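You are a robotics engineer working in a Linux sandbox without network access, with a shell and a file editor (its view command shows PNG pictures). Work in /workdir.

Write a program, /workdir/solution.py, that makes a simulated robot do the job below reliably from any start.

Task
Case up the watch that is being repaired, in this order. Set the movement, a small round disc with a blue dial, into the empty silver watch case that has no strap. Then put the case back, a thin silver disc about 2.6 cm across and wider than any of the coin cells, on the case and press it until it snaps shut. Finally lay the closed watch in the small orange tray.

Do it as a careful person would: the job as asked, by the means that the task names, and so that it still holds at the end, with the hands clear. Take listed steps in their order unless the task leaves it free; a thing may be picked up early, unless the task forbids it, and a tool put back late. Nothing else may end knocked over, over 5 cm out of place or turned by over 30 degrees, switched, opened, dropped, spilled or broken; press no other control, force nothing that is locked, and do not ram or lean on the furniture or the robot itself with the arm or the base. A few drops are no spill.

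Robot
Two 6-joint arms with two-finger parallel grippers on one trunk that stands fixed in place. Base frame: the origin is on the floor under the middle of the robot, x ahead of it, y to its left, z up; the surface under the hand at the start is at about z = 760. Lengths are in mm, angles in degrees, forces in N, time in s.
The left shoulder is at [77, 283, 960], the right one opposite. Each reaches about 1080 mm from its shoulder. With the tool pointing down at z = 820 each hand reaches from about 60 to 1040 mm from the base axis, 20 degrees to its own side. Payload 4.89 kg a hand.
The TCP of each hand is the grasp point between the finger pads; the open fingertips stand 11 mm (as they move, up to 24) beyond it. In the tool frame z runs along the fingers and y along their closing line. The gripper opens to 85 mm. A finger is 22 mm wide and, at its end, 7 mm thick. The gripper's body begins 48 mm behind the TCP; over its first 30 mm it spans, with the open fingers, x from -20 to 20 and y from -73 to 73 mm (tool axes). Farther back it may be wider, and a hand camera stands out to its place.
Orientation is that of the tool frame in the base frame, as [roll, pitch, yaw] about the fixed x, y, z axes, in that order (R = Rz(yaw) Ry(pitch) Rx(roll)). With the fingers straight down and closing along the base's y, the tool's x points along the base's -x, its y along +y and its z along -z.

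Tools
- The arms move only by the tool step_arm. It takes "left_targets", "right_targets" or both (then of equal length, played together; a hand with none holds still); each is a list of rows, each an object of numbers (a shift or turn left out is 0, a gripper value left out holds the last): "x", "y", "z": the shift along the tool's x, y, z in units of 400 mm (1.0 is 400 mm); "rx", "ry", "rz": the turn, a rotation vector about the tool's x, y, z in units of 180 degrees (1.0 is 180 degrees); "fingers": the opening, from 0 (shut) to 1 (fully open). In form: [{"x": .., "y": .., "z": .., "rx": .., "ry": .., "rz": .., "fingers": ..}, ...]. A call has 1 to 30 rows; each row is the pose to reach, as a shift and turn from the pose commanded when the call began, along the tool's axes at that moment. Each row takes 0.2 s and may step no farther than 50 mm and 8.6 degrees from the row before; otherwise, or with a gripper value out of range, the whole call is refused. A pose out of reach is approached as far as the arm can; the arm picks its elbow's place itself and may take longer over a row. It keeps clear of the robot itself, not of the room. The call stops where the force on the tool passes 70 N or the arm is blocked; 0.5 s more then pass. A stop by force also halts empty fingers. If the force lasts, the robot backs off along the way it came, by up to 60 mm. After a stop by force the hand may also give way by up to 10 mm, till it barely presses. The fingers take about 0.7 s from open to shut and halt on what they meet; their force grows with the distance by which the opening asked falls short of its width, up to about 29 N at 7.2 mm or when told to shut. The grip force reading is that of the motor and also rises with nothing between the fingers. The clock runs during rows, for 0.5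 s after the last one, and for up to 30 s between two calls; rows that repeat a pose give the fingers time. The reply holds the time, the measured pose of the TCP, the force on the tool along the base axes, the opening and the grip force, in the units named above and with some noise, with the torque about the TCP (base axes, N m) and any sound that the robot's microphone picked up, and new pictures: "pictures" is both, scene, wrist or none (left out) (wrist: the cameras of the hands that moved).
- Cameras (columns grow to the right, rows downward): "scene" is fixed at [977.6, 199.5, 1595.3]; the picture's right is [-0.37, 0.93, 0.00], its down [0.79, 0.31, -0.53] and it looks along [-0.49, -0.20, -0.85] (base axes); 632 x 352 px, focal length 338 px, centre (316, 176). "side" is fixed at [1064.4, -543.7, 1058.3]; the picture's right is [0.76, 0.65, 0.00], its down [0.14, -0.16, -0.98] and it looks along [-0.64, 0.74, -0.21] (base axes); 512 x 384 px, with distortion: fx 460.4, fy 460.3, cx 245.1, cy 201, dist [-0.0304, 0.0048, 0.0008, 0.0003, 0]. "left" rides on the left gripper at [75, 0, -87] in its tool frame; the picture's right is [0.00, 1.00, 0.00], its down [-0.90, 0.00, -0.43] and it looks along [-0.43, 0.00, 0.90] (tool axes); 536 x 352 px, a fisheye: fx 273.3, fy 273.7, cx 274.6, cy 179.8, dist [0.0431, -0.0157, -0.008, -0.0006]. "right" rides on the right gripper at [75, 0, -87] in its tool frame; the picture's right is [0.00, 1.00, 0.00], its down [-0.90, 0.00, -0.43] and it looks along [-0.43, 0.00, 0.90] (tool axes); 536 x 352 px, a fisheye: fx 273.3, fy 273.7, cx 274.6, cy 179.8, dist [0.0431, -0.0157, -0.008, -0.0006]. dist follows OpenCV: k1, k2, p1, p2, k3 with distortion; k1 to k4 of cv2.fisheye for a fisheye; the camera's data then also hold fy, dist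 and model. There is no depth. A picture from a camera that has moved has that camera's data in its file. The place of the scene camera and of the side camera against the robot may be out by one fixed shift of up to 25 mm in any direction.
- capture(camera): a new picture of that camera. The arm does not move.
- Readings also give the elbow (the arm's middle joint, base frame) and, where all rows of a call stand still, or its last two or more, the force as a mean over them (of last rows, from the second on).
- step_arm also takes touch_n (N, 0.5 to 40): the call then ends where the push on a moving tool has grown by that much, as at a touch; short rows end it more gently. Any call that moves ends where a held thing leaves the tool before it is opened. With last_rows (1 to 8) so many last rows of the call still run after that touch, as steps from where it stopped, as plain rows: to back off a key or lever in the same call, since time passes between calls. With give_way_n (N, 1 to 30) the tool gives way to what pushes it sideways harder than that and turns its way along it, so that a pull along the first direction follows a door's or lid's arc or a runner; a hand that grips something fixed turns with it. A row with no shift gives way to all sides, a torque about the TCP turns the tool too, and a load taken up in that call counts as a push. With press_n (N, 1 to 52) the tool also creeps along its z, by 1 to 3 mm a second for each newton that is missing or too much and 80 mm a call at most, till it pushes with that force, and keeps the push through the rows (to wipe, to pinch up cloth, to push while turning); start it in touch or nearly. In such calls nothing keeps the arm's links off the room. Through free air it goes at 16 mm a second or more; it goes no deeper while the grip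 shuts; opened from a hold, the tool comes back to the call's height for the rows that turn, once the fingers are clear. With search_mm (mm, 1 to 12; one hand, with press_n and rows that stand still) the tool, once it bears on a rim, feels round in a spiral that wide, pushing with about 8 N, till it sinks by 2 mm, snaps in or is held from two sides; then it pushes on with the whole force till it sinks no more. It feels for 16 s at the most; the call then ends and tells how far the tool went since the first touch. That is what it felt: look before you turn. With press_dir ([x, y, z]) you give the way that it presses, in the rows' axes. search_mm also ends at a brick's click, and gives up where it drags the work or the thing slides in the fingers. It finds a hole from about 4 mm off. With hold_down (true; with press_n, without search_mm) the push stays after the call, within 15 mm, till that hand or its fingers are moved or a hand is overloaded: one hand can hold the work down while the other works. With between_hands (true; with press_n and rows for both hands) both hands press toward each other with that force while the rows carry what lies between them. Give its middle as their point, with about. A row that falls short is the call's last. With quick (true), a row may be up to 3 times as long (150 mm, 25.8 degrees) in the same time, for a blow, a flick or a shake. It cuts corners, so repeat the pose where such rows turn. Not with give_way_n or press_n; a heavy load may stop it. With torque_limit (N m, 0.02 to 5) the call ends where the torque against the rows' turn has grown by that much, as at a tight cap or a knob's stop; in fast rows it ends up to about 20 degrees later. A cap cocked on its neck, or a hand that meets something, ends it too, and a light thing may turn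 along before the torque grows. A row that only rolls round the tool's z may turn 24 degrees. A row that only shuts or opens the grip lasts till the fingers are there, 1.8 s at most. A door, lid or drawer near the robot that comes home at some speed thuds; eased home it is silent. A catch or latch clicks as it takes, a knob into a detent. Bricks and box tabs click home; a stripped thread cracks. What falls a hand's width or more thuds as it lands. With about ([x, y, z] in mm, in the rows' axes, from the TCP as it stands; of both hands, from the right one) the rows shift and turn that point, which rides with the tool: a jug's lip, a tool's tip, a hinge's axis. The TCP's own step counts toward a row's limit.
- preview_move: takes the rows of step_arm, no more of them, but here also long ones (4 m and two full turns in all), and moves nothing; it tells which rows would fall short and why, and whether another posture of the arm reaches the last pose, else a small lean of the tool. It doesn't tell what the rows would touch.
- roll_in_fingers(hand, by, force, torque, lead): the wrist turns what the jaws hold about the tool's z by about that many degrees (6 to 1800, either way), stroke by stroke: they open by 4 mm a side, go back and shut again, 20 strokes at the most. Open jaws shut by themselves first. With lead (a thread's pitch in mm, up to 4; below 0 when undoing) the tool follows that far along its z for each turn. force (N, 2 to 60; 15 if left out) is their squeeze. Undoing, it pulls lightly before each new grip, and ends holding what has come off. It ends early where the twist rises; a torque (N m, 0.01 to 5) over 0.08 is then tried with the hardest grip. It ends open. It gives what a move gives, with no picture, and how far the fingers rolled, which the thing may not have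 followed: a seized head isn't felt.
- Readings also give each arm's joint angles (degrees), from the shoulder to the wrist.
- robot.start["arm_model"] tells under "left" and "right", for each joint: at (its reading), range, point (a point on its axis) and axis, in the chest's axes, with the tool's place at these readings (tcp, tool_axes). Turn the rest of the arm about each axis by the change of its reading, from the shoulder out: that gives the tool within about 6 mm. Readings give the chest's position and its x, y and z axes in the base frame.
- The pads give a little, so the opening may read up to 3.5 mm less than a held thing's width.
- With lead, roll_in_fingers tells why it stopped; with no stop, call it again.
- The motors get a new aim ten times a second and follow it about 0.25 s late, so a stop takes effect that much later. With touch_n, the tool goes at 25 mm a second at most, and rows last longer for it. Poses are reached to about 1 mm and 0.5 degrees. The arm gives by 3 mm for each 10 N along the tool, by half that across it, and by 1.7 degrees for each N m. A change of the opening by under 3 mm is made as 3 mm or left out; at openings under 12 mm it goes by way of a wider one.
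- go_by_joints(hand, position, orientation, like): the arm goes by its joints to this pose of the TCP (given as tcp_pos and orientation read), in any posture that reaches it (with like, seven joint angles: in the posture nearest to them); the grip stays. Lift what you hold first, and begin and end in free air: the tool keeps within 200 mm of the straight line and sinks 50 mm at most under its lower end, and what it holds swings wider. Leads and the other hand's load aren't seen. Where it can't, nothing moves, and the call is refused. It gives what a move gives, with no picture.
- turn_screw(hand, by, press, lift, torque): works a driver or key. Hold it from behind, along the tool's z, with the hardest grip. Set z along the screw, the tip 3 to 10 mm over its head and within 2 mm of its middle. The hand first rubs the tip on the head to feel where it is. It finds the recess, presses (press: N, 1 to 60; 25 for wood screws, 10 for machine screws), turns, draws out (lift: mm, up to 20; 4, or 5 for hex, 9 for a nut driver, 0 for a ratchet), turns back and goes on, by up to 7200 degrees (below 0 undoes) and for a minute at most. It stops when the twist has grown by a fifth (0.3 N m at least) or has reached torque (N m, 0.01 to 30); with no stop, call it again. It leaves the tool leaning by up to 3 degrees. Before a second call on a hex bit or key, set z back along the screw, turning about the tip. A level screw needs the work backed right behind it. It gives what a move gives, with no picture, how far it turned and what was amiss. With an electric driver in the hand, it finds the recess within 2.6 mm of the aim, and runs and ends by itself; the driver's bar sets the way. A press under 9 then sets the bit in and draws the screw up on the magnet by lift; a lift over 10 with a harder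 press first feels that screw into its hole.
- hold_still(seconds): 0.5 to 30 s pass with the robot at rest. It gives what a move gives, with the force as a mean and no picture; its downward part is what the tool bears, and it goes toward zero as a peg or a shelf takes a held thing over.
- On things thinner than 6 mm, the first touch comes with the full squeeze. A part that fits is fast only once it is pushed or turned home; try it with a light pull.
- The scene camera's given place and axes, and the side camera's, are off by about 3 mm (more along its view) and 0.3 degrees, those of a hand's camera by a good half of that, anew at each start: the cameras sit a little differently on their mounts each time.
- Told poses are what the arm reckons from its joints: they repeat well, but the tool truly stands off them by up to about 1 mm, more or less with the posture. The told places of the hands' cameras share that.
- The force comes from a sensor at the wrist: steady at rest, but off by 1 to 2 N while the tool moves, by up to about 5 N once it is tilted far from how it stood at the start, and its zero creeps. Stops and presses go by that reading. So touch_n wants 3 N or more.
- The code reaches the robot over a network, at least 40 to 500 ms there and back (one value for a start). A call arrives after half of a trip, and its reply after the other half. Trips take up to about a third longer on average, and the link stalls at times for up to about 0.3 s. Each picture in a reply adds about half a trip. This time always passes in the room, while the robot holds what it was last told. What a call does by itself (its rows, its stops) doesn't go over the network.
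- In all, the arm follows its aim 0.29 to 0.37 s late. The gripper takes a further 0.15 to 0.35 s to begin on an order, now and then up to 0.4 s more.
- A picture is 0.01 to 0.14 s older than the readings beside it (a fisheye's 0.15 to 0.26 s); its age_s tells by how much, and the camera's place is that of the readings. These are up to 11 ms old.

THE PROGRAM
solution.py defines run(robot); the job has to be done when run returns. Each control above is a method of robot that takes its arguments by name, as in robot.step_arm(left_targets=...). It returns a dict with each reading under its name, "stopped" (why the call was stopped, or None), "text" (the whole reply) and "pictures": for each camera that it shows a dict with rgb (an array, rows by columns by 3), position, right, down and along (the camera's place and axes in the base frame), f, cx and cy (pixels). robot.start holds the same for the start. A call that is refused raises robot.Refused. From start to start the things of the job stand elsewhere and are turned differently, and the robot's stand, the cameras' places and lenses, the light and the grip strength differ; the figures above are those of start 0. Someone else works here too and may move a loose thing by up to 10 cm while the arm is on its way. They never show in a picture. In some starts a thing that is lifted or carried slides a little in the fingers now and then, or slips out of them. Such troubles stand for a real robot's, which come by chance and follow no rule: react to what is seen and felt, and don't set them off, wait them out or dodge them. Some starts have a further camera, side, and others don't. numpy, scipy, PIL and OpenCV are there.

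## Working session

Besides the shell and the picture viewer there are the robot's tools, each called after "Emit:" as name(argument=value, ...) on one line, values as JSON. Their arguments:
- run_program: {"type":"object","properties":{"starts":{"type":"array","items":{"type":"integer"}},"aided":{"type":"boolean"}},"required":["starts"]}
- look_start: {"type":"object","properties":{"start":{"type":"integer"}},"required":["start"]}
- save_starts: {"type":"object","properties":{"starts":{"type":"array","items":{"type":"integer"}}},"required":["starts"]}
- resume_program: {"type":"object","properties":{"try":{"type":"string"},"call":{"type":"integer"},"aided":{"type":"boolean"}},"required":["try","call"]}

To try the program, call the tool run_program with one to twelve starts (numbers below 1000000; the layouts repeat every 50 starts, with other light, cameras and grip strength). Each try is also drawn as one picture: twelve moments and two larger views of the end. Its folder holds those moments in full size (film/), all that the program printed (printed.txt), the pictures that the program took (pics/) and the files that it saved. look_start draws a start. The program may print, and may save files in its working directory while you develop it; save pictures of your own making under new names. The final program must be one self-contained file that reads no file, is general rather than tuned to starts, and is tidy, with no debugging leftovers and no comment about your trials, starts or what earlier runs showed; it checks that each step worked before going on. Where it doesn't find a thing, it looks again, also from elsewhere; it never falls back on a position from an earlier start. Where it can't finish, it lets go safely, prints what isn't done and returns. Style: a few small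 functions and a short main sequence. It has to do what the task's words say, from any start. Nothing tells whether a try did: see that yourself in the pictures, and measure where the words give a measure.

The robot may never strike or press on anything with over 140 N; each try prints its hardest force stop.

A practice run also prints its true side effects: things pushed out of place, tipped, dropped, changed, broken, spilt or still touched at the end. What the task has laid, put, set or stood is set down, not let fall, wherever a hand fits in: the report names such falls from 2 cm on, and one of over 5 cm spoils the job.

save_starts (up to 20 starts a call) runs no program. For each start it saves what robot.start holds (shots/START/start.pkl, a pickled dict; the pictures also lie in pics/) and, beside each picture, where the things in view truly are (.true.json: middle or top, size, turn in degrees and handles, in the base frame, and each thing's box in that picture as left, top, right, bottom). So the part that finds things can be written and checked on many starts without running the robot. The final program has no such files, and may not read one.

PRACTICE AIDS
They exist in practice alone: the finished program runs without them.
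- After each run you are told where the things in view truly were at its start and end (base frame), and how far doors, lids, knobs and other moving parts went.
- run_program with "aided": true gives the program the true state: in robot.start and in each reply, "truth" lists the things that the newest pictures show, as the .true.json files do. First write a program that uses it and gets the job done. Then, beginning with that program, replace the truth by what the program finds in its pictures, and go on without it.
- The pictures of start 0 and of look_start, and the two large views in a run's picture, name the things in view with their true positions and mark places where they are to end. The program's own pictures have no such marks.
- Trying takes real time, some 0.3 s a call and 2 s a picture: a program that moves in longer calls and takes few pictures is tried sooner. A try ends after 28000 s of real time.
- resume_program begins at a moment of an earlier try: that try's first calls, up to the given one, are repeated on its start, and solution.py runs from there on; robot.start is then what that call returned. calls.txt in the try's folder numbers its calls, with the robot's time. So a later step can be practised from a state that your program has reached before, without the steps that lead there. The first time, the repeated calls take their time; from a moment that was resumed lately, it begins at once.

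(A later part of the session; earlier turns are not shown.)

```bash
cd /workdir; cut -c1-210 runs/033_start1/log.txt; echo; grep -v fit_circle runs/033_start26/log.txt | cut -c1-200
```

```text
84 candidates movement 26 [[818.0, 111.0]]
84 candidates watch case 26 [[382.0, 308.0], [826.0, -366.0]]
108 fit_camera [-0.19 -0.27 -0.08  0.95 -0.36 -0.42]
113 fit_circle   z765.5 R13.5 -> [382.76 307.58] r13.75 sh0.84
113 recognise watch case [382.76 307.58 765.5 ] [h case [382.0, 306.0, 763.0] y105.0 t0]
117 fit_circle   z765.5 R13.5 -> [381.94 304.64] r13.92 sh0.19
117 recognise watch case None [h case [473.0, 267.0, 763.0] y105.0 t0]
117 inspect_disc left watch case guess [382. 308.] axis,yaw None hand [393.1 268.8 807.9] [179.9, -0.2, 105.2]
133 candidates watch case 5 [[474.0, 268.0]]
137 fit_circle   z765.5 R13.5 -> [473.42 268.31] r13.84 sh0.90
137 recognise watch case [473.42 268.31 765.5 ] [h case [473.0, 267.0, 763.0] y105.0 t0]
141 fit_circle   z765.5 R13.5 -> [473.34 268.79] r13.72 sh0.98
141 recognise watch case [473.34 268.79 765.5 ] [h case [473.0, 267.0, 763.0] y105.0 t0]
141 inspect_disc left watch case guess [474. 268.] axis,yaw (-74, np.int64(-75)) hand [483.9 229.6 808.6] [-180.0, -0.3, 105.1]
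146 fit_circle   z763.0 R10.6 -> [818.31 110.37] r10.73 sh1.00
146 recognise movement [818.31 110.37 763.  ] [vement [817.0, 109.0, 762.0] y90.0 t0]
150 fit_circle   z763.0 R10.6 -> [817.97 110.32] r10.74 sh1.00
150 recognise movement [817.97 110.32 763.  ] [vement [817.0, 109.0, 762.0] y90.0 t0]
150 inspect_disc left movement guess [818. 111.] axis,yaw (88, np.int64(-30)) hand [852.7  90.3 808. ] [179.8, 0.0, 150.0]
156 touch 759.79 at [818.2 110.1 784. ] off [ 0.23 -0.22]
158 pick movement w21.1 hang 21.3
160 follow 26 poses from [818. 110. 815. -30.] to [481. 240. 806. -75.] top 34
162 fit_circle   z765.5 R13.5 -> [473.36 268.39] r13.80 sh0.99
162 recognise watch case [473.36 268.39 765.5 ] [h case [473.0, 267.0, 763.0] y105.0 t0]
165 fit_circle   z765.5 R13.5 -> [473.43 268.65] r13.76 sh1.00
165 recognise watch case [473.43 268.65 765.5 ] [h case [473.0, 267.0, 763.0] y105.0 t0]
165 inspect_disc left watch case guess [473.34 268.79] axis,yaw (-74, np.int64(-75)) hand [483.9 230.3 806.4] [-179.8, -0.2, 104.7]
165 fit_circle   z785.1 R10.6 -> [484.3  231.19] r10.91 sh0.98 in hand [0.4  0.89]
169 touch 767.02 at [473.3 267.7 791.2] off [ 0.28 -0.06]
171 settle [ 0.18 -0.16 -0.02]
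173 put_on_case [-179.8, -0.2, 105.2]
177 fit_circle   z765.5 R13.6 -> [473.58 268.73] r13.72 sh0.98
177 recognise watch case [473.58 268.73 765.5 ] [h case [473.0, 267.0, 763.0] y105.0 t0]
177 fit_circle   z766.0 R10.6 -> [473.31 268.75] r10.62 sh0.91
177 lies_right True [h case [473.0, 267.0, 763.0] y105.0 t0] [vement [473.0, 267.0, 765.0] y45.0 t8] [e back [365.0, 220.0, 771.0] y90.0 t0]
177 candidates case back 26 [[366.0, 222.0], [794.0, -253.0], [549.0, -199.0]]
181 fit_circle   z770.5 R13.15 -> [365.8 221.6] r13.38 sh0.84
181 recognise case back [365.8 221.6 770.5] [e back [365.0, 220.0, 771.0] y90.0 t0]
185 fit_circle   z770.5 R13.15 -> [366.   221.71] r13.33 sh0.92
185 recognise case back [366.   221.71 770.5 ] [e back [365.0, 220.0, 771.0] y90.0 t0]
185 inspect_disc left case back guess [366. 222.] axis,yaw (-74, np.int64(-95)) hand [362.9 182.1 809.7] [-179.8, -0.3, 85.3]
190 touch 759.15 at [365.9 221.7 783.3] off [-0.1  -0.01]
193 pick case back w26.0 hang 20.3
195 follow 9 poses from [366. 222. 809. -95.] to [481. 240. 806. -75.] top 25
197 fit_circle   z765.5 R13.5 -> [473.45 268.44] r13.73 sh0.69
197 recognise watch case [473.45 268.44 765.5 ] [h case [473.0, 267.0, 763.0] y105.0 t0]
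200 fit_circle   z765.5 R13.5 -> [473.67 268.71] r13.66 sh0.96
200 recognise watch case [473.67 268.71 765.5 ] [h case [473.0, 267.0, 763.0] y105.0 t0]
200 inspect_disc left watch case guess [473.43 268.65] axis,yaw (-74, np.int64(-75)) hand [483.5 229.8 806.6] [-180.0, -0.1, 104.9]
200 fit_circle   z786.3 R13.15 -> [484.51 229.89] r13.21 sh1.00 in hand [1.01 0.09]
204 touch 766.20 at [472.5 268.2 790.5] off [-0.15 -0.41]
210 settle [ 0.15 -0.21  0.2 ]
212 put_on_case [180.0, 0.0, 105.4]
216 fit_circle   z765.5 R13.6 -> [474.32 267.72] r13.95 sh0.83
216 recognise watch case [474.32 267.72 765.5 ] [h case [473.0, 266.0, 763.0] y104.0 t0]
216 lies_right True [h case [473.0, 266.0, 763.0] y104.0 t0] [vement [473.0, 266.0, 765.0] y50.0 t6] [e back [474.0, 266.0, 769.0] y112.0 t0]
220 fit_circle   z765.5 R13.6 -> [474.19 267.66] r13.94 sh0.77
220 recognise watch case [474.19 267.66 765.5 ] [h case [473.0, 266.0, 763.0] y104.0 t0]
224 fit_circle   z765.5 R13.6 -> [474.18 267.67] r14.01 sh0.82
224 recognise watch case [474.18 267.67 765.5 ] [h case [473.0, 266.0, 763.0] y104.0 t0]
224 inspect_disc left watch case guess [473.67 268.71] axis,yaw (-76, np.int64(-75)) hand [484.9 229.5 807.8] [179.9, 0.0, 104.9]
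230 touch 769.09 at [474.2 268.  793.3] off [0.02 0.33]
231 step press {'press_n': 20} [-4.8, 0.9, 21.5] [474.6 267.7 792.8]
232 step press {'press_n': 30} [-4.2, 2.1, 28.7] [475.2 267.4 792.7]
233 step press {'press_n': 38} [-3.9, 1.2, 37.1] [475.9 267.5 792.3]
234 step press {'press_n': 45} [-3.2, 0.1, 44.2] [476.4 267.6 792.2]
235 !! None ['heard: snap'] [476.4, 267.2, 791.7] [328.9, -680.0, 1099.4]
235 step press {'press_n': 52} [-4.2, 1.2, 50.9] [476.4 267.2 791.7]
238 candidates orange tray 26 [[378.0, -202.0]]
243 inspect_tray (array([ 381.05, -200.55]), 102.99461650848389, np.int64(-75)) [s tray [380.0, -202.0, 763.0] y-163.0 tNone]
243 tray_holds_watch False
248 fit_circle   z765.5 R13.6 -> [474.44 267.02] r13.84 sh0.84
248 recognise watch case [474.44 267.02 765.5 ] [h case [474.0, 265.0, 763.0] y104.0 t0]
252 fit_circle   z765.5 R13.6 -> [474.52 267.05] r13.86 sh0.86
252 recognise watch case [474.52 267.05 765.5 ] [h case [474.0, 265.0, 763.0] y104.0 t0]
252 inspect_disc left watch case guess [474.18 267.67] axis,yaw (-76, np.int64(-75)) hand [485.  228.2 807.8] [-179.8, -0.2, 104.9]
257 touch 758.87 at [474.4 266.7 782.9] off [-0.12 -0.35]
259 pick watch case w27.2 hang 18.4
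261 follow 33 poses from [474. 267. 802. -75.] to [ 381. -201.  810.  -75.] top 26
267 touch 764.07 at [ 381.4 -200.5  788.1] off [0.35 0.05]
274 inspect_tray (array([ 381.7 , -200.42]), 103.39249801635742, np.int64(-75)) [s tray [381.0, -202.0, 763.0] y-162.0 tNone]
274 tray_holds_watch True
275 PRINT The closed watch lies in the tray.
275 cpu 15 [vement [381.0, -201.0, 769.0] y50.0 t6] [e back [381.0, -201.0, 772.0] y113.0 t0] [h case [381.0, -201.0, 767.0] y105.0 t0] [s tray [381.0, -202.0, 763.0] y-162.0 tNone]

85 candidates movement 26 [[806.0, 1.0]]
85 candidates watch case 26 [[339.0, 209.0]]
109 fit_camera [-0.24  0.15  0.22  2.54  0.25 -4.1 ]
114 recognise watch case [340.21 214.28 765.5 ] [h case [341.0, 214.0, 763.0] y45.0 t0]
118 recognise watch case [339.98 213.94 765.5 ] [h case [341.0, 214.0, 763.0] y45.0 t0]
118 inspect_disc left watch case guess [339. 209.] axis,yaw (44, np.int64(45)) hand [368.6 242.7 808.2] [-179.7, -0.2, -135.1]
123 recognise movement [805.23   2.85 763.  ] [vement [806.0, 3.0, 762.0] y72.0 t0]
127 recognise movement [805.31   2.89 763.  ] [vement [806.0, 3.0, 762.0] y72.0 t0]
127 inspect_disc left movement guess [806.   1.] axis,yaw (-78, np.int64(-30)) hand [839.5 -17.3 808.7] [-180.0, 0.3, 150.1]
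133 touch 760.20 at [805.7   3.3 784.2] off [0.39 0.41]
135 pick movement w21.3 hang 21.5
138 follow 35 poses from [806.   3. 806. -30.] to [361. 235. 802.  45.] top 37
140 recognise watch case [339.97 213.82 765.5 ] [h case [341.0, 214.0, 763.0] y45.0 t0]
144 recognise watch case [339.81 213.87 765.5 ] [h case [341.0, 214.0, 763.0] y45.0 t0]
144 inspect_disc left watch case guess [339.98 213.94] axis,yaw (46, np.int64(45)) hand [368.4 242.1 797. ] [-179.6, 0.0, -134.8]
149 touch 767.02 at [339.4 212.8 791.2] off [-0.28 -0.32]
153 !! stopped in row 7 (left hand): the held thing left the tool; the commanded pose is now the  [] [340.0, 213.1, 791.5] [327.0, -680.0, 1100.2]
153 PRINT Trouble: the movement slipped out of the fingers.
159 recognise movement [341.06 214.05 763.  ] [vement [341.0, 214.0, 765.0] y160.0 t7]
163 recognise movement [340.82 214.02 763.  ] [vement [341.0, 214.0, 765.0] y160.0 t7]
163 inspect_disc left movement guess [340.  213.1] axis,yaw (46, np.int64(65)) hand [358.  250.6 808. ] [180.0, 0.1, -115.0]
166 recognise watch case [340.19 213.42 765.5 ] [h case [341.0, 214.0, 763.0] y45.0 t0]
166 lies_right True [h case [341.0, 214.0, 763.0] y45.0 t0] [vement [341.0, 214.0, 765.0] y160.0 t7] [e back [365.0, 170.0, 771.0] y90.0 t0]
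166 candidates case back 26 [[364.0, 165.0], [795.0, -308.0], [768.0, 331.0]]
170 recognise case back [363.98 169.81 770.5 ] [e back [365.0, 170.0, 771.0] y90.0 t0]
174 recognise case back [363.95 169.55 770.5 ] [e back [365.0, 170.0, 771.0] y90.0 t0]
174 inspect_disc left case back guess [364. 165.] axis,yaw (-48, np.int64(80)) hand [370.5 209.4 808.8] [180.0, -0.1, -100.0]
179 touch 759.26 at [364.1 169.4 783.5] off [ 0.15 -0.15]
182 pick case back w25.1 hang 20.2
184 follow 6 poses from [364. 169. 809.  80.] to [361. 235. 802.  45.] top 25
186 recognise watch case [340.13 213.32 765.5 ] [h case [341.0, 214.0, 763.0] y45.0 t0]
190 recognise watch case [340.31 213.69 765.5 ] [h case [341.0, 214.0, 763.0] y45.0 t0]
190 inspect_disc left watch case guess [339.81 213.87] axis,yaw (46, np.int64(45)) hand [368.7 241.3 796.6] [179.6, 0.0, -134.9]
195 touch 767.18 at [341.5 212.2 791. ] off [ 0.43 -0.51]
201 settle [0.13 0.29 0.12]
203 put_on_case [-179.9, 0.0, -135.2]
207 recognise watch case [340.22 213.67 765.5 ] [h case [341.0, 214.0, 763.0] y45.0 t0]
207 lies_right True [h case [341.0, 214.0, 763.0] y45.0 t0] [vement [342.0, 214.0, 765.0] y160.0 t7] [e back [341.0, 214.0, 769.0] y54.0 t0]
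211 recognise watch case [340.51 213.58 765.5 ] [h case [341.0, 214.0, 763.0] y45.0 t0]
215 recognise watch case [340.47 213.81 765.5 ] [h case [341.0, 214.0, 763.0] y45.0 t0]
215 inspect_disc left watch case guess [340.31 213.69] axis,yaw (46, np.int64(35)) hand [372.7 236.9 808.3] [-179.9, 0.0, -144.9]
220 touch 769.34 at [340.6 214.3 793.4] off [0.13 0.49]
221 step press {'press_n': 20} [1.3, -0.7, 16.5] [341.3 213.9 793. ]
222 !! None ['heard: snap'] [341.4, 213.9, 792.0] [326.6, -680.2, 1100.2]
222 step press {'press_n': 30} [-2.1, -0.2, 27.8] [341.4 213.9 792. ]
225 candidates orange tray 26 [[424.0, -361.0]]
230 inspect_tray (array([ 422.63, -360.52]), 172.23483276367188, np.int64(20)) [s tray [424.0, -360.0, 763.0] y-94.0 tNone]
230 tray_holds_watch False
235 recognise watch case [341.1  213.26 765.5 ] [h case [342.0, 213.0, 763.0] y45.0 t0]
239 recognise watch case [340.85 212.83 765.5 ] [h case [342.0, 213.0, 763.0] y45.0 t0]
239 inspect_disc left watch case guess [340.47 213.81] axis,yaw (46, np.int64(35)) hand [373.1 235.9 807.7] [-180.0, -0.2, -145.1]
244 touch 759.14 at [340.8 212.5 783.2] off [-0.05 -0.33]
246 pick watch case w27.7 hang 18.5
249 follow 40 poses from [341. 213. 809.  35.] to [ 423. -361.  810.   20.] top 26
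255 touch 766.23 at [ 423.2 -360.6  790.2] off [ 0.57 -0.08]
262 inspect_tray (array([ 422.63, -360.66]), 172.1466827392578, np.int64(20)) [s tray [424.0, -360.0, 763.0] y-94.0 tNone]
262 tray_holds_watch True
263 PRINT The closed watch lies in the tray.
263 cpu 15 [vement [424.0, -360.0, 769.0] y140.0 t6] [h case [424.0, -360.0, 767.0] y24.0 t0] [e back [424.0, -360.0, 772.0] y33.0 t0] [s tray [424.0, -360.0, 763.0] y-94.0 tNone]
```

Emit:
run_program(starts=[13,17,20,35,54,10], aided=true)

```text
start 13: the program ran to its end; ended at 567 s after 308 calls; force stops 0; side effects: none; picture: runs/034_start13/film.png
truly, at the start (base frame, mm): watch movement middle [815.0, -28.0, 762.0], turned -105.0 degrees; watch case well top [298.0, -105.0, 763.0], turned -177.0 degrees; watch case middle [298.0, -105.0, 763.0], turned -99.0 degrees; orange parts tray top [413.0, -178.0, 763.0], turned 134.0 degrees; blue watch short strap middle [518.0, 177.0, 762.0], turned to -0.0 degrees (shut -100.0, open 35.0); lid middle [515.0, -475.0, 970.0], turned 90.0 degrees; eyeglass loupe middle [550.0, -300.0, 776.0], turned 90.0 degrees; cell box lid middle [656.0, 116.0, 781.0], turned to -0.0 degrees (shut 0.0, open 150.0); stopped watch middle [520.0, 230.0, 765.0], turned 176.0 degrees; heart mirror middle [646.0, 51.0, 773.0], turned 90.0 degrees; display stand middle [697.0, -224.0, 794.0], turned 52.0 degrees; cell box middle [656.0, 116.0, 770.0], turned 82.0 degrees; tape roll middle [683.0, -197.0, 784.0], turned 90.0 degrees; press lever middle [739.0, 167.0, 850.0], turned to 0.0 degrees (shut -59.0, open 7.0); press ram middle [705.0, 124.0, 801.0], slid to 0.0 (shut -14.0, open 2.0); scent bottle middle [740.0, -384.0, 809.0], turned 85.0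 degrees
truly, at the end (base frame, mm): watch movement middle [412.0, -178.0, 769.0], turned -4.0 degrees; watch case well top [412.0, -178.0, 767.0], turned 142.0 degrees; watch case middle [412.0, -178.0, 767.0], turned -140.0 degrees; orange parts tray top [413.0, -178.0, 763.0], turned 134.0 degrees; case back middle [412.0, -177.0, 773.0], turned 41.0 degrees; parts tray middle [413.0, -178.0, 769.0], turned 130.0 degrees; bar box lid middle [529.0, -50.0, 777.0], turned to -0.0 degrees (shut 0.0, open 170.0); movement holder middle [525.0, -235.0, 765.0], turned 90.0 degrees; black watch short strap middle [567.0, -141.0, 762.0], turned to 0.6 degrees (shut -100.0, open 35.0); spring bar box middle [528.0, -50.0, 768.0], turned 90.0 degrees; eyeglass loupe middle [550.0, -300.0, 776.0], turned 90.0 degrees; black chronograph middle [624.0, -131.0, 766.0], turned 99.0 degrees; lid middle [515.0, -475.0, 970.0], turned 90.0 degrees; tape roll middle [683.0, -197.0, 784.0], turned 90.0 degrees; bracelet watch middle [670.0, -35.0, 773.0], turned 28.0 degrees; strap buckle middle [666.0, -69.0, 764.0], turned 100.0 degrees
truly, parts that move: blue watch short strap turns from -100 (shut) to 35 (open) degrees: -0 at the start, -0 to -0 on the way, -0 at the end; cell box lid turns from 0 (shut) to 150 (open) degrees: -0 at the start, -0 to -0 on the way, -0 at the end; press lever turns from -59 (shut) to 7 (open) degrees: 0 at the start, 0 to 0 on the way, 0 at the end; press ram slides from -14 (shut) to 2 (open) mm: 0 at the start, 0 to 0 on the way, 0 at the end; blue watch long strap turns from -100 (shut) to 35 (open) degrees: -0.1 at the start, -0.1 to -0.1 on the way, -0.1 at the end; black watch short strap turns from -100 (shut) to 35 (open) degrees: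 0.6 at the start, 0.6 to 0.6 on the way, 0.6 at the end; buckle strap end turns from -100 (shut) to 100 (open) degrees: -0.3 at the start, -0.3 to -0.3 on the way, -0.3 at the end; blue strap end turns from -100 (shut) to 100 (open) degrees: -0 at the start, -0 to -0 on the way, -0 at the end
308 The closed watch lies in the tray.

start 17: the program ran to its end; ended at 1192 s after 774 calls; force stops 0; side effects: none; picture: runs/034_start17/film.png
truly, at the start (base frame, mm): watch movement middle [867.0, 28.0, 762.0], turned 24.0 degrees; watch case well top [418.0, -108.0, 763.0], turned 26.0 degrees; watch case middle [418.0, -108.0, 763.0], turned 104.0 degrees; orange parts tray top [445.0, -390.0, 763.0], turned 90.0 degrees; lid middle [565.0, -425.0, 970.0], turned 90.0 degrees; water bottle middle [565.0, -425.0, 866.0], turned 90.0 degrees; blue watch short strap middle [568.0, 227.0, 762.0], turned to -0.0 degrees (shut -100.0, open 35.0); cell box lid middle [706.0, 166.0, 781.0], turned to -0.0 degrees (shut 0.0, open 150.0); heart mirror middle [696.0, 101.0, 773.0], turned 90.0 degrees; stopped watch middle [570.0, 280.0, 765.0], turned 176.0 degrees; press lever middle [789.0, 216.0, 850.0], turned to 0.0 degrees (shut -59.0, open 7.0); cell box middle [706.0, 166.0, 770.0], turned 82.0 degrees; press ram middle [755.0, 174.0, 801.0], slid to 0.0 (shut -14.0, open 2.0); plastic beaker middle [565.0, -510.0, 815.0], turned 90.0 degrees; case press middle [769.0, 191.0, 808.0], turned 52.0 degrees; button cell middle [637.0, -469.0, 767.0], turned 130.0 degrees
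truly, at the end (base frame, mm): watch movement middle [937.0, 34.0, 762.0], turned 22.0 degrees; watch case well top [418.0, -108.0, 763.0], turned 26.0 degrees; watch case middle [418.0, -108.0, 763.0], turned 104.0 degrees; orange parts tray top [445.0, -390.0, 763.0], turned 90.0 degrees; buckle strap end middle [902.0, -39.0, 761.0], turned to -0.3 degrees (shut -100.0, open 100.0); strap keeper middle [862.0, -64.0, 763.0], turned 105.0 degrees; blue strap end middle [878.0, -39.0, 761.0], turned to -0.0 degrees (shut -100.0, open 100.0); buckle strap middle [905.0, -13.0, 761.0], turned 83.0 degrees; blue strap middle [883.0, -12.0, 761.0], turned 78.0 degrees; cigarette pack middle [928.0, -171.0, 771.0], turned -144.0 degrees; fitness band middle [803.0, -70.0, 769.0], turned 82.0 degrees; red nozzle middle [795.0, -119.0, 764.0], turned 155.0 degrees; stand foot middle [798.0, 35.0, 771.0], turned 71.0 degrees; winding crown middle [846.0, 60.0, 761.0], turned 98.0 degrees; mesh strap end middle [767.0, -11.0, 762.0], turned to -0.0 degrees (shut -90.0, open 90.0); mesh strap middle middle [754.0, -46.0, 763.0], turned to 0.0 degrees (shut -90.0, open 90.0)
truly, parts that move: blue watch short strap turns from -100 (shut) to 35 (open) degrees: -0 at the start, -0 to -0 on the way, -0 at the end; cell box lid turns from 0 (shut) to 150 (open) degrees: -0 at the start, -0 to -0 on the way, -0 at the end; press lever turns from -59 (shut) to 7 (open) degrees: 0 at the start, 0 to 0 on the way, 0 at the end; press ram slides from -14 (shut) to 2 (open) mm: 0 at the start, 0 to 0 on the way, 0 at the end; tester arm turns from 0 (shut) to 36 (open) degrees: -0 at the start, -0 to -0 on the way, -0 at the end; mint pack lid turns from 0 (shut) to 130 (open) degrees: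 -0 at the start, -0 to -0 on the way, -0 at the end; clove pack lid turns from 0 (shut) to 130 (open) degrees: 0 at the start, 0 to 0 on the way, 0 at the end; black watch long strap turns from -100 (shut) to 35 (open) degrees: -0.3 at the start, -0.3 to -0.3 on the way, -0.3 at the end
263 Trouble: the movement was not found.
377 Trouble: the movement was not found.
490 Trouble: the movement was not found.
602 Trouble: the movement was not found.
715 Trouble: the movement was not found.
743 Trouble: the movement was not found.
773 Trouble: the movement was not found.
774 Not done: setting the movement into the case, putting the back on, pressing it shut, laying the watch in the tray.

start 20: the program ran to its end; ended at 1172 s after 904 calls; force stops 0; side effects: case back tipped; tweezers tipped; tweezers was pushed out of place; picture: runs/034_start20/film.png
truly, at the start (base frame, mm): watch movement middle [645.0, 268.0, 762.0], turned 24.0 degrees; watch case well top [279.0, 62.0, 763.0], turned 73.0 degrees; watch case middle [279.0, 62.0, 763.0], turned 151.0 degrees; orange parts tray top [389.0, -378.0, 763.0], turned 113.0 degrees; blue watch short strap middle [518.0, 277.0, 762.0], turned to -0.0 degrees (shut -100.0, open 35.0); stopped watch middle [520.0, 330.0, 765.0], turned 176.0 degrees; cell box lid middle [656.0, 216.0, 781.0], turned to -0.0 degrees (shut 0.0, open 150.0); lid middle [515.0, -375.0, 970.0], turned 90.0 degrees; press lever middle [739.0, 266.0, 850.0], turned to 0.0 degrees (shut -59.0, open 7.0); heart mirror middle [646.0, 151.0, 773.0], turned 90.0 degrees; cell box middle [656.0, 216.0, 770.0], turned 82.0 degrees; press ram middle [705.0, 224.0, 801.0], slid to 0.0 (shut -14.0, open 2.0); blue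 watch long strap middle [526.0, 394.0, 762.0], turned to -0.1 degrees (shut -100.0, open 35.0); case press middle [719.0, 241.0, 808.0], turned 52.0 degrees; mobile phone middle [761.0, 228.0, 826.0], turned 51.0 degrees; case back middle [365.0, 220.0, 771.0], turned 90.0 degrees
truly, at the end (base frame, mm): watch movement middle [299.0, -31.0, 765.0], turned 3.0 degrees; watch case well top [299.0, -31.0, 763.0], turned 55.0 degrees; watch case middle [299.0, -31.0, 763.0], turned 133.0 degrees; orange parts tray top [389.0, -378.0, 763.0], turned 113.0 degrees; black cap middle [365.0, 220.0, 765.0], turned 90.0 degrees; case back middle [274.0, 406.0, 761.0], turned 128.0 degrees; blue watch short strap middle [518.0, 277.0, 762.0], turned to -0.0 degrees (shut -100.0, open 35.0); stopped watch middle [520.0, 330.0, 765.0], turned 176.0 degrees; blue watch long strap middle [526.0, 394.0, 762.0], turned to -0.1 degrees (shut -100.0, open 35.0); bar box lid middle [529.0, 50.0, 777.0], turned to -0.0 degrees (shut 0.0, open 170.0); spring bar box middle [528.0, 50.0, 768.0], turned 90.0 degrees; heart mirror middle [646.0, 151.0, 773.0], turned 90.0 degrees; cell box lid middle [656.0, 216.0, 781.0], turned to -0.0 degrees (shut 0.0, open 150.0)
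truly, parts that move: blue watch short strap turns from -100 (shut) to 35 (open) degrees: -0 at the start, -0 to -0 on the way, -0 at the end; cell box lid turns from 0 (shut) to 150 (open) degrees: -0 at the start, -0 to -0 on the way, -0 at the end; press lever turns from -59 (shut) to 7 (open) degrees: 0 at the start, 0 to 0.1 on the way, 0.1 at the end; press ram slides from -14 (shut) to 2 (open) mm: 0 at the start, 0 to 0 on the way, 0 at the end; blue watch long strap turns from -100 (shut) to 35 (open) degrees: -0.1 at the start, -0.1 to -0.1 on the way, -0.1 at the end; black watch short strap turns from -100 (shut) to 35 (open) degrees: 0.6 at the start, 0.6 to 0.6 on the way, 0.6 at the end; bar box lid turns from 0 (shut) to 170 (open) degrees: -0 at the start, -0 to -0 on the way, -0 at the end; mint pack lid turns from 0 (shut) to 130 (open) degrees: -0 at the start, -0 to -0 on the way, -0 at the end
159 Trouble: the movement slipped out of the fingers.
245 Trouble: the case back slipped out of the fingers.
357 Trouble: the left hand was stopped: stopped in row 8 (left hand): the held thing left the tool; the commanded pose is now the measured one.
508 Trouble: the case back was not found.
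637 Trouble: the case back was not found.
763 Trouble: the case back was not found.
891 Trouble: the right hand cannot get there.
903 Trouble: the right hand cannot get there.
904 Not done: putting the back on, pressing it shut, laying the watch in the tray.

start 35: the program ran to its end; ended at 668 s after 424 calls; force stops 0; side effects: none; picture: runs/034_start35/film.png
truly, at the start (base frame, mm): watch movement middle [867.0, 159.0, 762.0], turned 90.0 degrees; watch case well top [361.0, 28.0, 763.0], turned 7.0 degrees; watch case middle [361.0, 28.0, 763.0], turned 85.0 degrees; orange parts tray top [460.0, -254.0, 763.0], turned -109.0 degrees; lid middle [565.0, -325.0, 970.0], turned 90.0 degrees; water bottle middle [565.0, -325.0, 866.0], turned 90.0 degrees; blue watch short strap middle [568.0, 327.0, 762.0], turned to -0.0 degrees (shut -100.0, open 35.0); heart mirror middle [696.0, 201.0, 773.0], turned 90.0 degrees; cell box lid middle [706.0, 266.0, 781.0], turned to -0.0 degrees (shut 0.0, open 150.0); eyeglass loupe middle [600.0, -150.0, 776.0], turned 90.0 degrees; press lever middle [789.0, 316.0, 850.0], turned to 0.0 degrees (shut -59.0, open 7.0); cell box middle [706.0, 266.0, 770.0], turned 82.0 degrees; press ram middle [755.0, 274.0, 801.0], slid to 0.0 (shut -14.0, open 2.0); stopped watch middle [570.0, 380.0, 765.0], turned 176.0 degrees; bar box lid middle [579.0, 100.0, 777.0], turned to -0.0 degrees (shut 0.0, open 170.0); black watch head middle [685.0, 156.0, 766.0], turned 120.0 degrees
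truly, at the end (base frame, mm): watch movement middle [460.0, -254.0, 769.0], turned 111.0 degrees; watch case well top [460.0, -253.0, 767.0], turned -103.0 degrees; watch case middle [460.0, -253.0, 767.0], turned -25.0 degrees; orange parts tray top [460.0, -254.0, 763.0], turned -109.0 degrees; lid middle [565.0, -325.0, 970.0], turned 90.0 degrees; water bottle middle [565.0, -325.0, 866.0], turned 90.0 degrees; case back middle [460.0, -253.0, 772.0], turned -20.0 degrees; parts tray middle [460.0, -254.0, 769.0], turned -113.0 degrees; eyeglass loupe middle [600.0, -150.0, 776.0], turned 90.0 degrees; plastic beaker middle [565.0, -410.0, 815.0], turned 90.0 degrees; movement holder middle [575.0, -85.0, 765.0], turned 90.0 degrees; button cell middle [637.0, -369.0, 767.0], turned 130.0 degrees; tester arm middle [597.0, -485.0, 819.0], turned to -0.0 degrees (shut 0.0, open 36.0); button cell middle [637.0, -400.0, 767.0], turned 90.0 degrees; coin cell middle [666.0, -369.0, 766.0], turned -150.0 degrees; coin cell middle [666.0, -400.0, 766.0], turned 170.0 degrees
truly, parts that move: blue watch short strap turns from -100 (shut) to 35 (open) degrees: -0 at the start, -0 to -0 on the way, -0 at the end; cell box lid turns from 0 (shut) to 150 (open) degrees: -0 at the start, -0 to -0 on the way, -0 at the end; press lever turns from -59 (shut) to 7 (open) degrees: 0 at the start, 0 to 0 on the way, 0 at the end; press ram slides from -14 (shut) to 2 (open) mm: 0 at the start, 0 to 0 on the way, 0 at the end; bar box lid turns from 0 (shut) to 170 (open) degrees: -0 at the start, -0 to -0 on the way, -0 at the end; mint pack lid turns from 0 (shut) to 130 (open) degrees: -0 at the start, -0 to -0 on the way, -0 at the end; clove pack lid turns from 0 (shut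) to 130 (open) degrees: 0 at the start, 0 to 0 on the way, 0 at the end; brown watch short strap turns from -100 (shut) to 35 (open) degrees: -0 at the start, -0 to -0 on the way, -0 at the end
135 Trouble: the movement slipped out of the fingers.
314 Trouble: the movement does not lie right on the case.
424 The closed watch lies in the tray.

start 54: the program ran to its end; ended at 1154 s after 754 calls; force stops 0; side effects: none; picture: runs/034_start54/film.png
truly, at the start (base frame, mm): watch movement middle [817.0, 159.0, 762.0], turned 90.0 degrees; watch case well top [455.0, 264.0, 763.0], turned 62.0 degrees; watch case middle [455.0, 264.0, 763.0], turned 140.0 degrees; orange parts tray top [320.0, -75.0, 763.0], turned -63.0 degrees; movement holder middle [525.0, -85.0, 765.0], turned 90.0 degrees; black watch short strap middle [567.0, 8.0, 762.0], turned to 0.6 degrees (shut -100.0, open 35.0); black chronograph middle [624.0, 19.0, 766.0], turned 99.0 degrees; tape roll middle [683.0, -48.0, 784.0], turned 90.0 degrees; eyeglass loupe middle [550.0, -150.0, 776.0], turned 90.0 degrees; display stand middle [697.0, -75.0, 794.0], turned 52.0 degrees; bar box lid middle [529.0, 100.0, 777.0], turned to -0.0 degrees (shut 0.0, open 170.0); stopped watch middle [520.0, 380.0, 765.0], turned 176.0 degrees; blue watch long strap middle [526.0, 444.0, 762.0], turned to -0.1 degrees (shut -100.0, open 35.0); spring bar box middle [528.0, 100.0, 768.0], turned 90.0 degrees; mesh strap middle [692.0, 21.0, 764.0], turned 70.0 degrees; lid middle [622.0, 538.0, 801.0], turned 76.0 degrees
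truly, at the end (base frame, mm): watch movement middle [533.0, 120.0, 781.0], turned 63.0 degrees; watch case well top [507.0, 192.0, 763.0], turned 50.0 degrees; watch case middle [507.0, 192.0, 763.0], turned 128.0 degrees; orange parts tray top [320.0, -75.0, 763.0], turned -63.0 degrees; bar box lid middle [529.0, 100.0, 777.0], turned to -0.0 degrees (shut 0.0, open 170.0); medium spring bar middle [544.0, 99.0, 765.0], turned 88.0 degrees; medium spring bar middle [533.0, 99.0, 765.0], turned 102.0 degrees; spring bar box middle [528.0, 100.0, 768.0], turned 90.0 degrees; long spring bar middle [544.0, 135.0, 765.0], turned 116.0 degrees; short spring bar middle [544.0, 63.0, 765.0], turned 60.0 degrees; long spring bar middle [533.0, 135.0, 765.0], turned 130.0 degrees; short spring bar middle [533.0, 63.0, 765.0], turned 74.0 degrees; bracelet watch middle [670.0, 115.0, 773.0], turned 28.0 degrees; black watch head middle [635.0, 156.0, 766.0], turned 120.0 degrees; heart mirror middle [646.0, 201.0, 773.0], turned 90.0 degrees; black watch short strap middle [567.0, 8.0, 762.0], turned to 0.6 degrees (shut -100.0, open 35.0)
truly, parts that move: black watch short strap turns from -100 (shut) to 35 (open) degrees: 0.6 at the start, 0.6 to 0.6 on the way, 0.6 at the end; bar box lid turns from 0 (shut) to 170 (open) degrees: -0 at the start, -0 to -0 on the way, -0 at the end; blue watch long strap turns from -100 (shut) to 35 (open) degrees: -0.1 at the start, -0.1 to -0.1 on the way, -0.1 at the end; blue watch short strap turns from -100 (shut) to 35 (open) degrees: -0 at the start, -0 to -0 on the way, -0 at the end; press lever turns from -59 (shut) to 7 (open) degrees: 0 at the start, 0 to 0 on the way, 0 at the end; leather strap middle turns from -70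 (shut) to 70 (open) degrees: 0 at the start, 0 to 0 on the way, 0 at the end; black watch long strap turns from -100 (shut) to 35 (open) degrees: -0.3 at the start, -0.3 to -0.3 on the way, -0.3 at the end; mint pack lid turns from 0 (shut) to 130 (open) degrees: -0 at the start, -0 to -0 on the way, -0 at the end
160 Trouble: the movement slipped out of the fingers.
272 Trouble: the movement was not found.
387 Trouble: the movement was not found.
502 Trouble: the movement was not found.
616 Trouble: the movement was not found.
729 Trouble: the movement was not found.
753 Trouble: the movement was not found.
754 Not done: setting the movement into the case, putting the back on, pressing it shut, laying the watch in the tray.

start 10: the program ran to its end; ended at 365 s after 256 calls; force stops 0; side effects: minute hand tipped; minute hand was pushed out of place; picture: runs/034_start10/film.png
truly, at the start (base frame, mm): watch movement middle [817.0, 159.0, 762.0], turned 90.0 degrees; watch case well top [316.0, 132.0, 763.0], turned 139.0 degrees; watch case middle [316.0, 132.0, 763.0], turned -143.0 degrees; orange parts tray top [423.0, -282.0, 763.0], turned -22.0 degrees; lid middle [817.0, -234.0, 860.0], turned 170.0 degrees; lid middle [515.0, -325.0, 970.0], turned 90.0 degrees; scent bottle middle [740.0, -234.0, 809.0], turned 85.0 degrees; oil bottle middle [817.0, -234.0, 811.0], turned 170.0 degrees; press lever middle [739.0, 316.0, 850.0], turned to 0.0 degrees (shut -59.0, open 7.0); display stand middle [697.0, -75.0, 794.0], turned 52.0 degrees; frosted cap middle [794.0, -204.0, 772.0], turned 90.0 degrees; water bottle middle [515.0, -325.0, 866.0], turned 90.0 degrees; cell box lid middle [656.0, 266.0, 781.0], turned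 to -0.0 degrees (shut 0.0, open 150.0); press ram middle [705.0, 274.0, 801.0], slid to 0.0 (shut -14.0, open 2.0); heart mirror middle [646.0, 201.0, 773.0], turned 90.0 degrees; eyeglass loupe middle [550.0, -150.0, 776.0], turned 90.0 degrees
truly, at the end (base frame, mm): watch movement middle [423.0, -282.0, 768.0], turned 178.0 degrees; watch case well top [423.0, -282.0, 767.0], turned 164.0 degrees; watch case middle [423.0, -282.0, 767.0], turned -118.0 degrees; orange parts tray top [423.0, -282.0, 763.0], turned -22.0 degrees; lid middle [515.0, -325.0, 970.0], turned 90.0 degrees; water bottle middle [515.0, -325.0, 866.0], turned 90.0 degrees; case back middle [423.0, -282.0, 772.0], turned 101.0 degrees; parts tray middle [423.0, -282.0, 769.0], turned -26.0 degrees; plastic beaker middle [515.0, -410.0, 815.0], turned 90.0 degrees; eyeglass loupe middle [550.0, -150.0, 776.0], turned 90.0 degrees; movement holder middle [525.0, -85.0, 765.0], turned 90.0 degrees; cleaner cover middle [593.0, -690.0, 861.0], turned to -0.0 degrees (shut 0.0, open 100.0); tester arm middle [547.0, -485.0, 819.0], turned to -0.0 degrees (shut 0.0, open 36.0); button cell middle [587.0, -400.0, 767.0], turned 90.0 degrees; coin cell middle [616.0, -369.0, 766.0], turned -150.0 degrees; coin cell middle [616.0, -400.0, 766.0], turned 170.0 degrees
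truly, parts that move: press lever turns from -59 (shut) to 7 (open) degrees: 0 at the start, 0 to 0 on the way, 0 at the end; cell box lid turns from 0 (shut) to 150 (open) degrees: -0 at the start, -0 to -0 on the way, -0 at the end; press ram slides from -14 (shut) to 2 (open) mm: 0 at the start, 0 to 0 on the way, 0 at the end; blue watch short strap turns from -100 (shut) to 35 (open) degrees: -0 at the start, -0 to -0 on the way, -0 at the end; brown watch short strap turns from -100 (shut) to 35 (open) degrees: -0 at the start, -0 to -0 on the way, -0 at the end; mint pack lid turns from 0 (shut) to 130 (open) degrees: -0 at the start, -0 to -0 on the way, -0 at the end; clove pack lid turns from 0 (shut) to 130 (open) degrees: 0 at the start, 0 to 0 on the way, 0 at the end; black watch short strap turns from -100 (shut) to 35 (open) degrees: 0.6 at the start, 0.6 to 0.6 on the way, 0.6 at the end
256 The closed watch lies in the tray.
```

```bash
cd /workdir; f(){ grep -v 'fit_circle' runs/034_start$1/log.txt | awk -v a=$2 -v b=$3 '$1>=a && $1<=b' | cut -c1-190; echo; }; f 13 100 200; f 17 120 270; f 20 119 360
```

```text
111 fit_camera [-0.14  0.21  0.23  1.37  1.1   0.05]
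115 recognise watch case [ 298.4 -104.4  765.5] [h case [298.0, -105.0, 763.0] y-99.0 t0]
119 recognise watch case [ 297.92 -104.6   765.5 ] [h case [298.0, -105.0, 763.0] y-99.0 t0]
119 inspect_disc right watch case guess [ 296. -109.] axis,yaw (82, np.int64(80)) hand [305.5 -64.8 808.2] [-179.9, -0.1, -100.1]
124 recognise movement None [vement [891.0, -3.0, 762.0] y-109.0 t0]
124 inspect_disc right movement guess [813. -31.] axis,yaw None hand [843.  -27.  829.8] [179.8, 0.1, -169.7]
140 candidates movement 5 [[891.0, -3.0], [738.0, 155.0], [853.0, 209.0]]
148 recognise movement [891.38  -3.25 763.  ] [vement [891.0, -3.0, 762.0] y-109.0 t0]
151 touch 761.68 at [909.9   6.2 785.5] off [-0.37 -0.02]
154 draw_near [891.  -3.] -> [864.4  -16.35] [864.7 -16.7 825.2] [-179.9, 0.2, -153.5]
158 recognise movement [869.86 -13.64 763.  ] [vement [869.0, -13.0, 762.0] y-110.0 t0]
162 recognise movement [869.92 -13.73 763.  ] [vement [869.0, -13.0, 762.0] y-110.0 t0]
162 inspect_disc right movement guess [864.4  -16.35] axis,yaw (-6, np.int64(-55)) hand [892.3 -46.7 807.4] [-179.9, 0.3, 125.0]
168 touch 759.90 at [870.7 -14.3 783.9] off [ 0.78 -0.57]
170 pick movement w21.1 hang 21.2
173 follow 40 poses from [870. -14. 802. -55.] to [303. -75. 802.  80.] top 31
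175 recognise watch case [ 298.13 -104.06  765.5 ] [h case [298.0, -105.0, 763.0] y-99.0 t0]
179 recognise watch case [ 298.03 -104.66  765.5 ] [h case [298.0, -105.0, 763.0] y-99.0 t0]
179 inspect_disc right watch case guess [ 297.92 -104.6 ] axis,yaw (82, np.int64(80)) hand [305.5 -65.7 796.5] [180.0, 0.0, -99.8]
184 touch 767.19 at [ 297.3 -103.8  791.1] off [-0.55 -0.27]
194 settle [ 0.25  0.03 -0.39]
196 put_on_case [180.0, 0.0, -100.3]
200 recognise watch case [ 298.22 -104.11  765.5 ] [h case [298.0, -105.0, 763.0] y-99.0 t0]
200 lies_right True [h case [298.0, -105.0, 763.0] y-99.0 t0] [vement [298.0, -105.0, 765.0] y25.0 t7] [e back [365.0, 120.0, 771.0] y90.0 t0]
200 candidates case back 26 [[363.0, 120.0], [793.0, -358.0], [814.0, -30.0]]

122 recognise movement [866.82  26.89 763.  ] [vement [867.0, 28.0, 762.0] y24.0 t0]
126 recognise movement None [vement [937.0, 34.0, 762.0] y22.0 t0]
126 inspect_disc left movement guess [864.  27.] axis,yaw None hand [862.7 -12.7 807.7] [-179.8, 0.0, 85.1]
142 candidates movement 5 [[937.0, 32.0], [809.0, 327.0], [903.0, 257.0]]
142 draw_near [937.  32.] -> None [893.3  84.2 910. ] [-180.0, 0.2, 179.9]
168 fit_camera [-0.13  0.19 -0.18  0.97  0.19 -0.6 ]
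173 recognise movement None [vement [937.0, 34.0, 762.0] y22.0 t0]
173 inspect_disc right movement guess [875. -44.] axis,yaw None hand [896.  -64.8 830. ] [179.8, 0.0, 135.0]
257 candidates movement 26 [[937.0, 33.0], [830.0, 276.0]]
259 draw_near [937.  33.] -> None [ 328.3  680.6 1099.4] [180.0, 0.0, 179.9]
263 recognise movement None [vement [937.0, 34.0, 762.0] y22.0 t0]
263 inspect_disc left movement guess [830. 276.] axis,yaw None hand [843.7 302.  846.4] [179.9, 0.0, -114.9]
263 PRINT Trouble: the movement was not found.
269 recognise movement None [vement [937.0, 34.0, 762.0] y22.0 t0]
269 inspect_disc left movement guess [864.  27.] axis,yaw None hand [877.5  53.4 830.1] [-179.9, -0.1, -114.8]

131 candidates watch case 4 [[304.0, -27.0]]
136 recognise watch case [304.65 -26.61 765.5 ] [h case [304.0, -28.0, 763.0] y145.0 t0]
140 recognise watch case [304.46 -27.33 765.5 ] [h case [304.0, -28.0, 763.0] y145.0 t0]
140 inspect_disc left watch case guess [304. -27.] axis,yaw (-36, np.int64(-35)) hand [337.5 -49.7 808.2] [179.9, 0.2, 145.1]
145 recognise movement [645.95 269.58 763.  ] [vement [645.0, 268.0, 762.0] y24.0 t0]
150 recognise movement [645.4  268.93 763.  ] [vement [645.0, 268.0, 762.0] y24.0 t0]
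150 inspect_disc left movement guess [648. 265.] axis,yaw (-66, np.int64(-85)) hand [649.2 229.5 896.8] [179.7, 0.2, 94.8]
155 touch 759.87 at [645.5 268.3 783.9] off [ 0.1  -0.63]
157 pick movement w21.3 hang 21.2
159 !! stopped in row 22 (left hand): the held thing left the tool; the commanded pose is now the [] [350.1, 96.5, 796.6] [330.6, -679.7, 1100.8]
159 PRINT Trouble: the movement slipped out of the fingers.
165 recognise movement None [vement [397.0, 145.0, 762.0] y56.0 t0]
165 inspect_disc left movement guess [350.1  96.5] axis,yaw None hand [369.   73.8 829.3] [179.9, 0.0, 130.1]
181 candidates movement 5 [[397.0, 146.0], [518.0, 255.0], [522.0, 304.0]]
185 recognise movement [397.49 145.81 763.  ] [vement [397.0, 145.0, 762.0] y56.0 t0]
189 recognise movement [397.27 146.08 763.  ] [vement [397.0, 145.0, 762.0] y56.0 t0]
189 inspect_disc left movement guess [397. 146.] axis,yaw (-68, np.int64(5)) hand [437.6 149.  807.9] [-179.9, -0.2, -174.6]
194 touch 759.78 at [397.5 145.8 783.9] off [ 0.23 -0.28]
196 pick movement w20.3 hang 21.2
198 follow 15 poses from [398. 146. 796.   5.] to [329. -45. 796. -35.] top 12
200 recognise watch case [304.59 -27.22 765.5 ] [h case [304.0, -28.0, 763.0] y145.0 t0]
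203 recognise watch case [304.44 -27.04 765.5 ] [h case [304.0, -28.0, 763.0] y145.0 t0]
203 inspect_disc left watch case guess [304.46 -27.33] axis,yaw (-36, np.int64(-35)) hand [337.8 -50.3 796.2] [179.8, 0.1, 145.0]
207 touch 767.11 at [303.9 -28.3 791.2] off [-0.53 -0.38]
219 settle [-0.23 -0.38 -0.11]
221 put_on_case [179.8, 0.1, 145.0]
225 recognise watch case [304.74 -27.19 765.5 ] [h case [304.0, -28.0, 763.0] y145.0 t0]
225 lies_right True [h case [304.0, -28.0, 763.0] y145.0 t0] [vement [303.0, -28.0, 765.0] y14.0 t8] [e back [365.0, 220.0, 771.0] y90.0 t0]
225 candidates case back 26 [[368.0, 217.0], [794.0, -260.0], [824.0, -371.0]]
230 recognise case back [365.76 221.34 770.5 ] [e back [365.0, 220.0, 771.0] y90.0 t0]
234 recognise case back [365.7  220.75 770.5 ] [e back [365.0, 220.0, 771.0] y90.0 t0]
234 inspect_disc left case back guess [368. 217.] axis,yaw (66, np.int64(-95)) hand [362.3 181.8 808.1] [179.9, -0.1, 85.0]
240 touch 759.22 at [365.9 220.5 783.4] off [ 0.2  -0.25]
243 pick case back w26.0 hang 20.0
245 PRINT Trouble: the case back slipped out of the fingers.
252 recognise case back None [e back [347.0, -58.0, 802.0] y145.0 t91]
252 inspect_disc left case back guess [327.9 -44.2] axis,yaw None hand [352.8 -61.4 829.9] [180.0, -0.1, 144.9]
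268 candidates case back 5 [[539.0, -44.0], [516.0, 91.0], [514.0, 15.0]]
272 recognise case back None [e back [330.0, -24.0, 799.0] y-179.0 t92]
272 inspect_disc left case back guess [306. -25.] axis,yaw None hand [336.  -24.1 830.2] [-179.8, 0.1, 180.0]
355 candidates case back 26 [[793.0, -261.0]]
357 !! stopped in row 8 (left hand): the held thing left the tool; the commanded pose is now the  ['heard: thud'] [297.6, 417.8, 1100.4] [329.0, -680.3, 1100.2]
357 PRINT Trouble: the left hand was stopped: stopped in row 8 (left hand): the held thing left the tool; the commanded pose is now the measured one.
```

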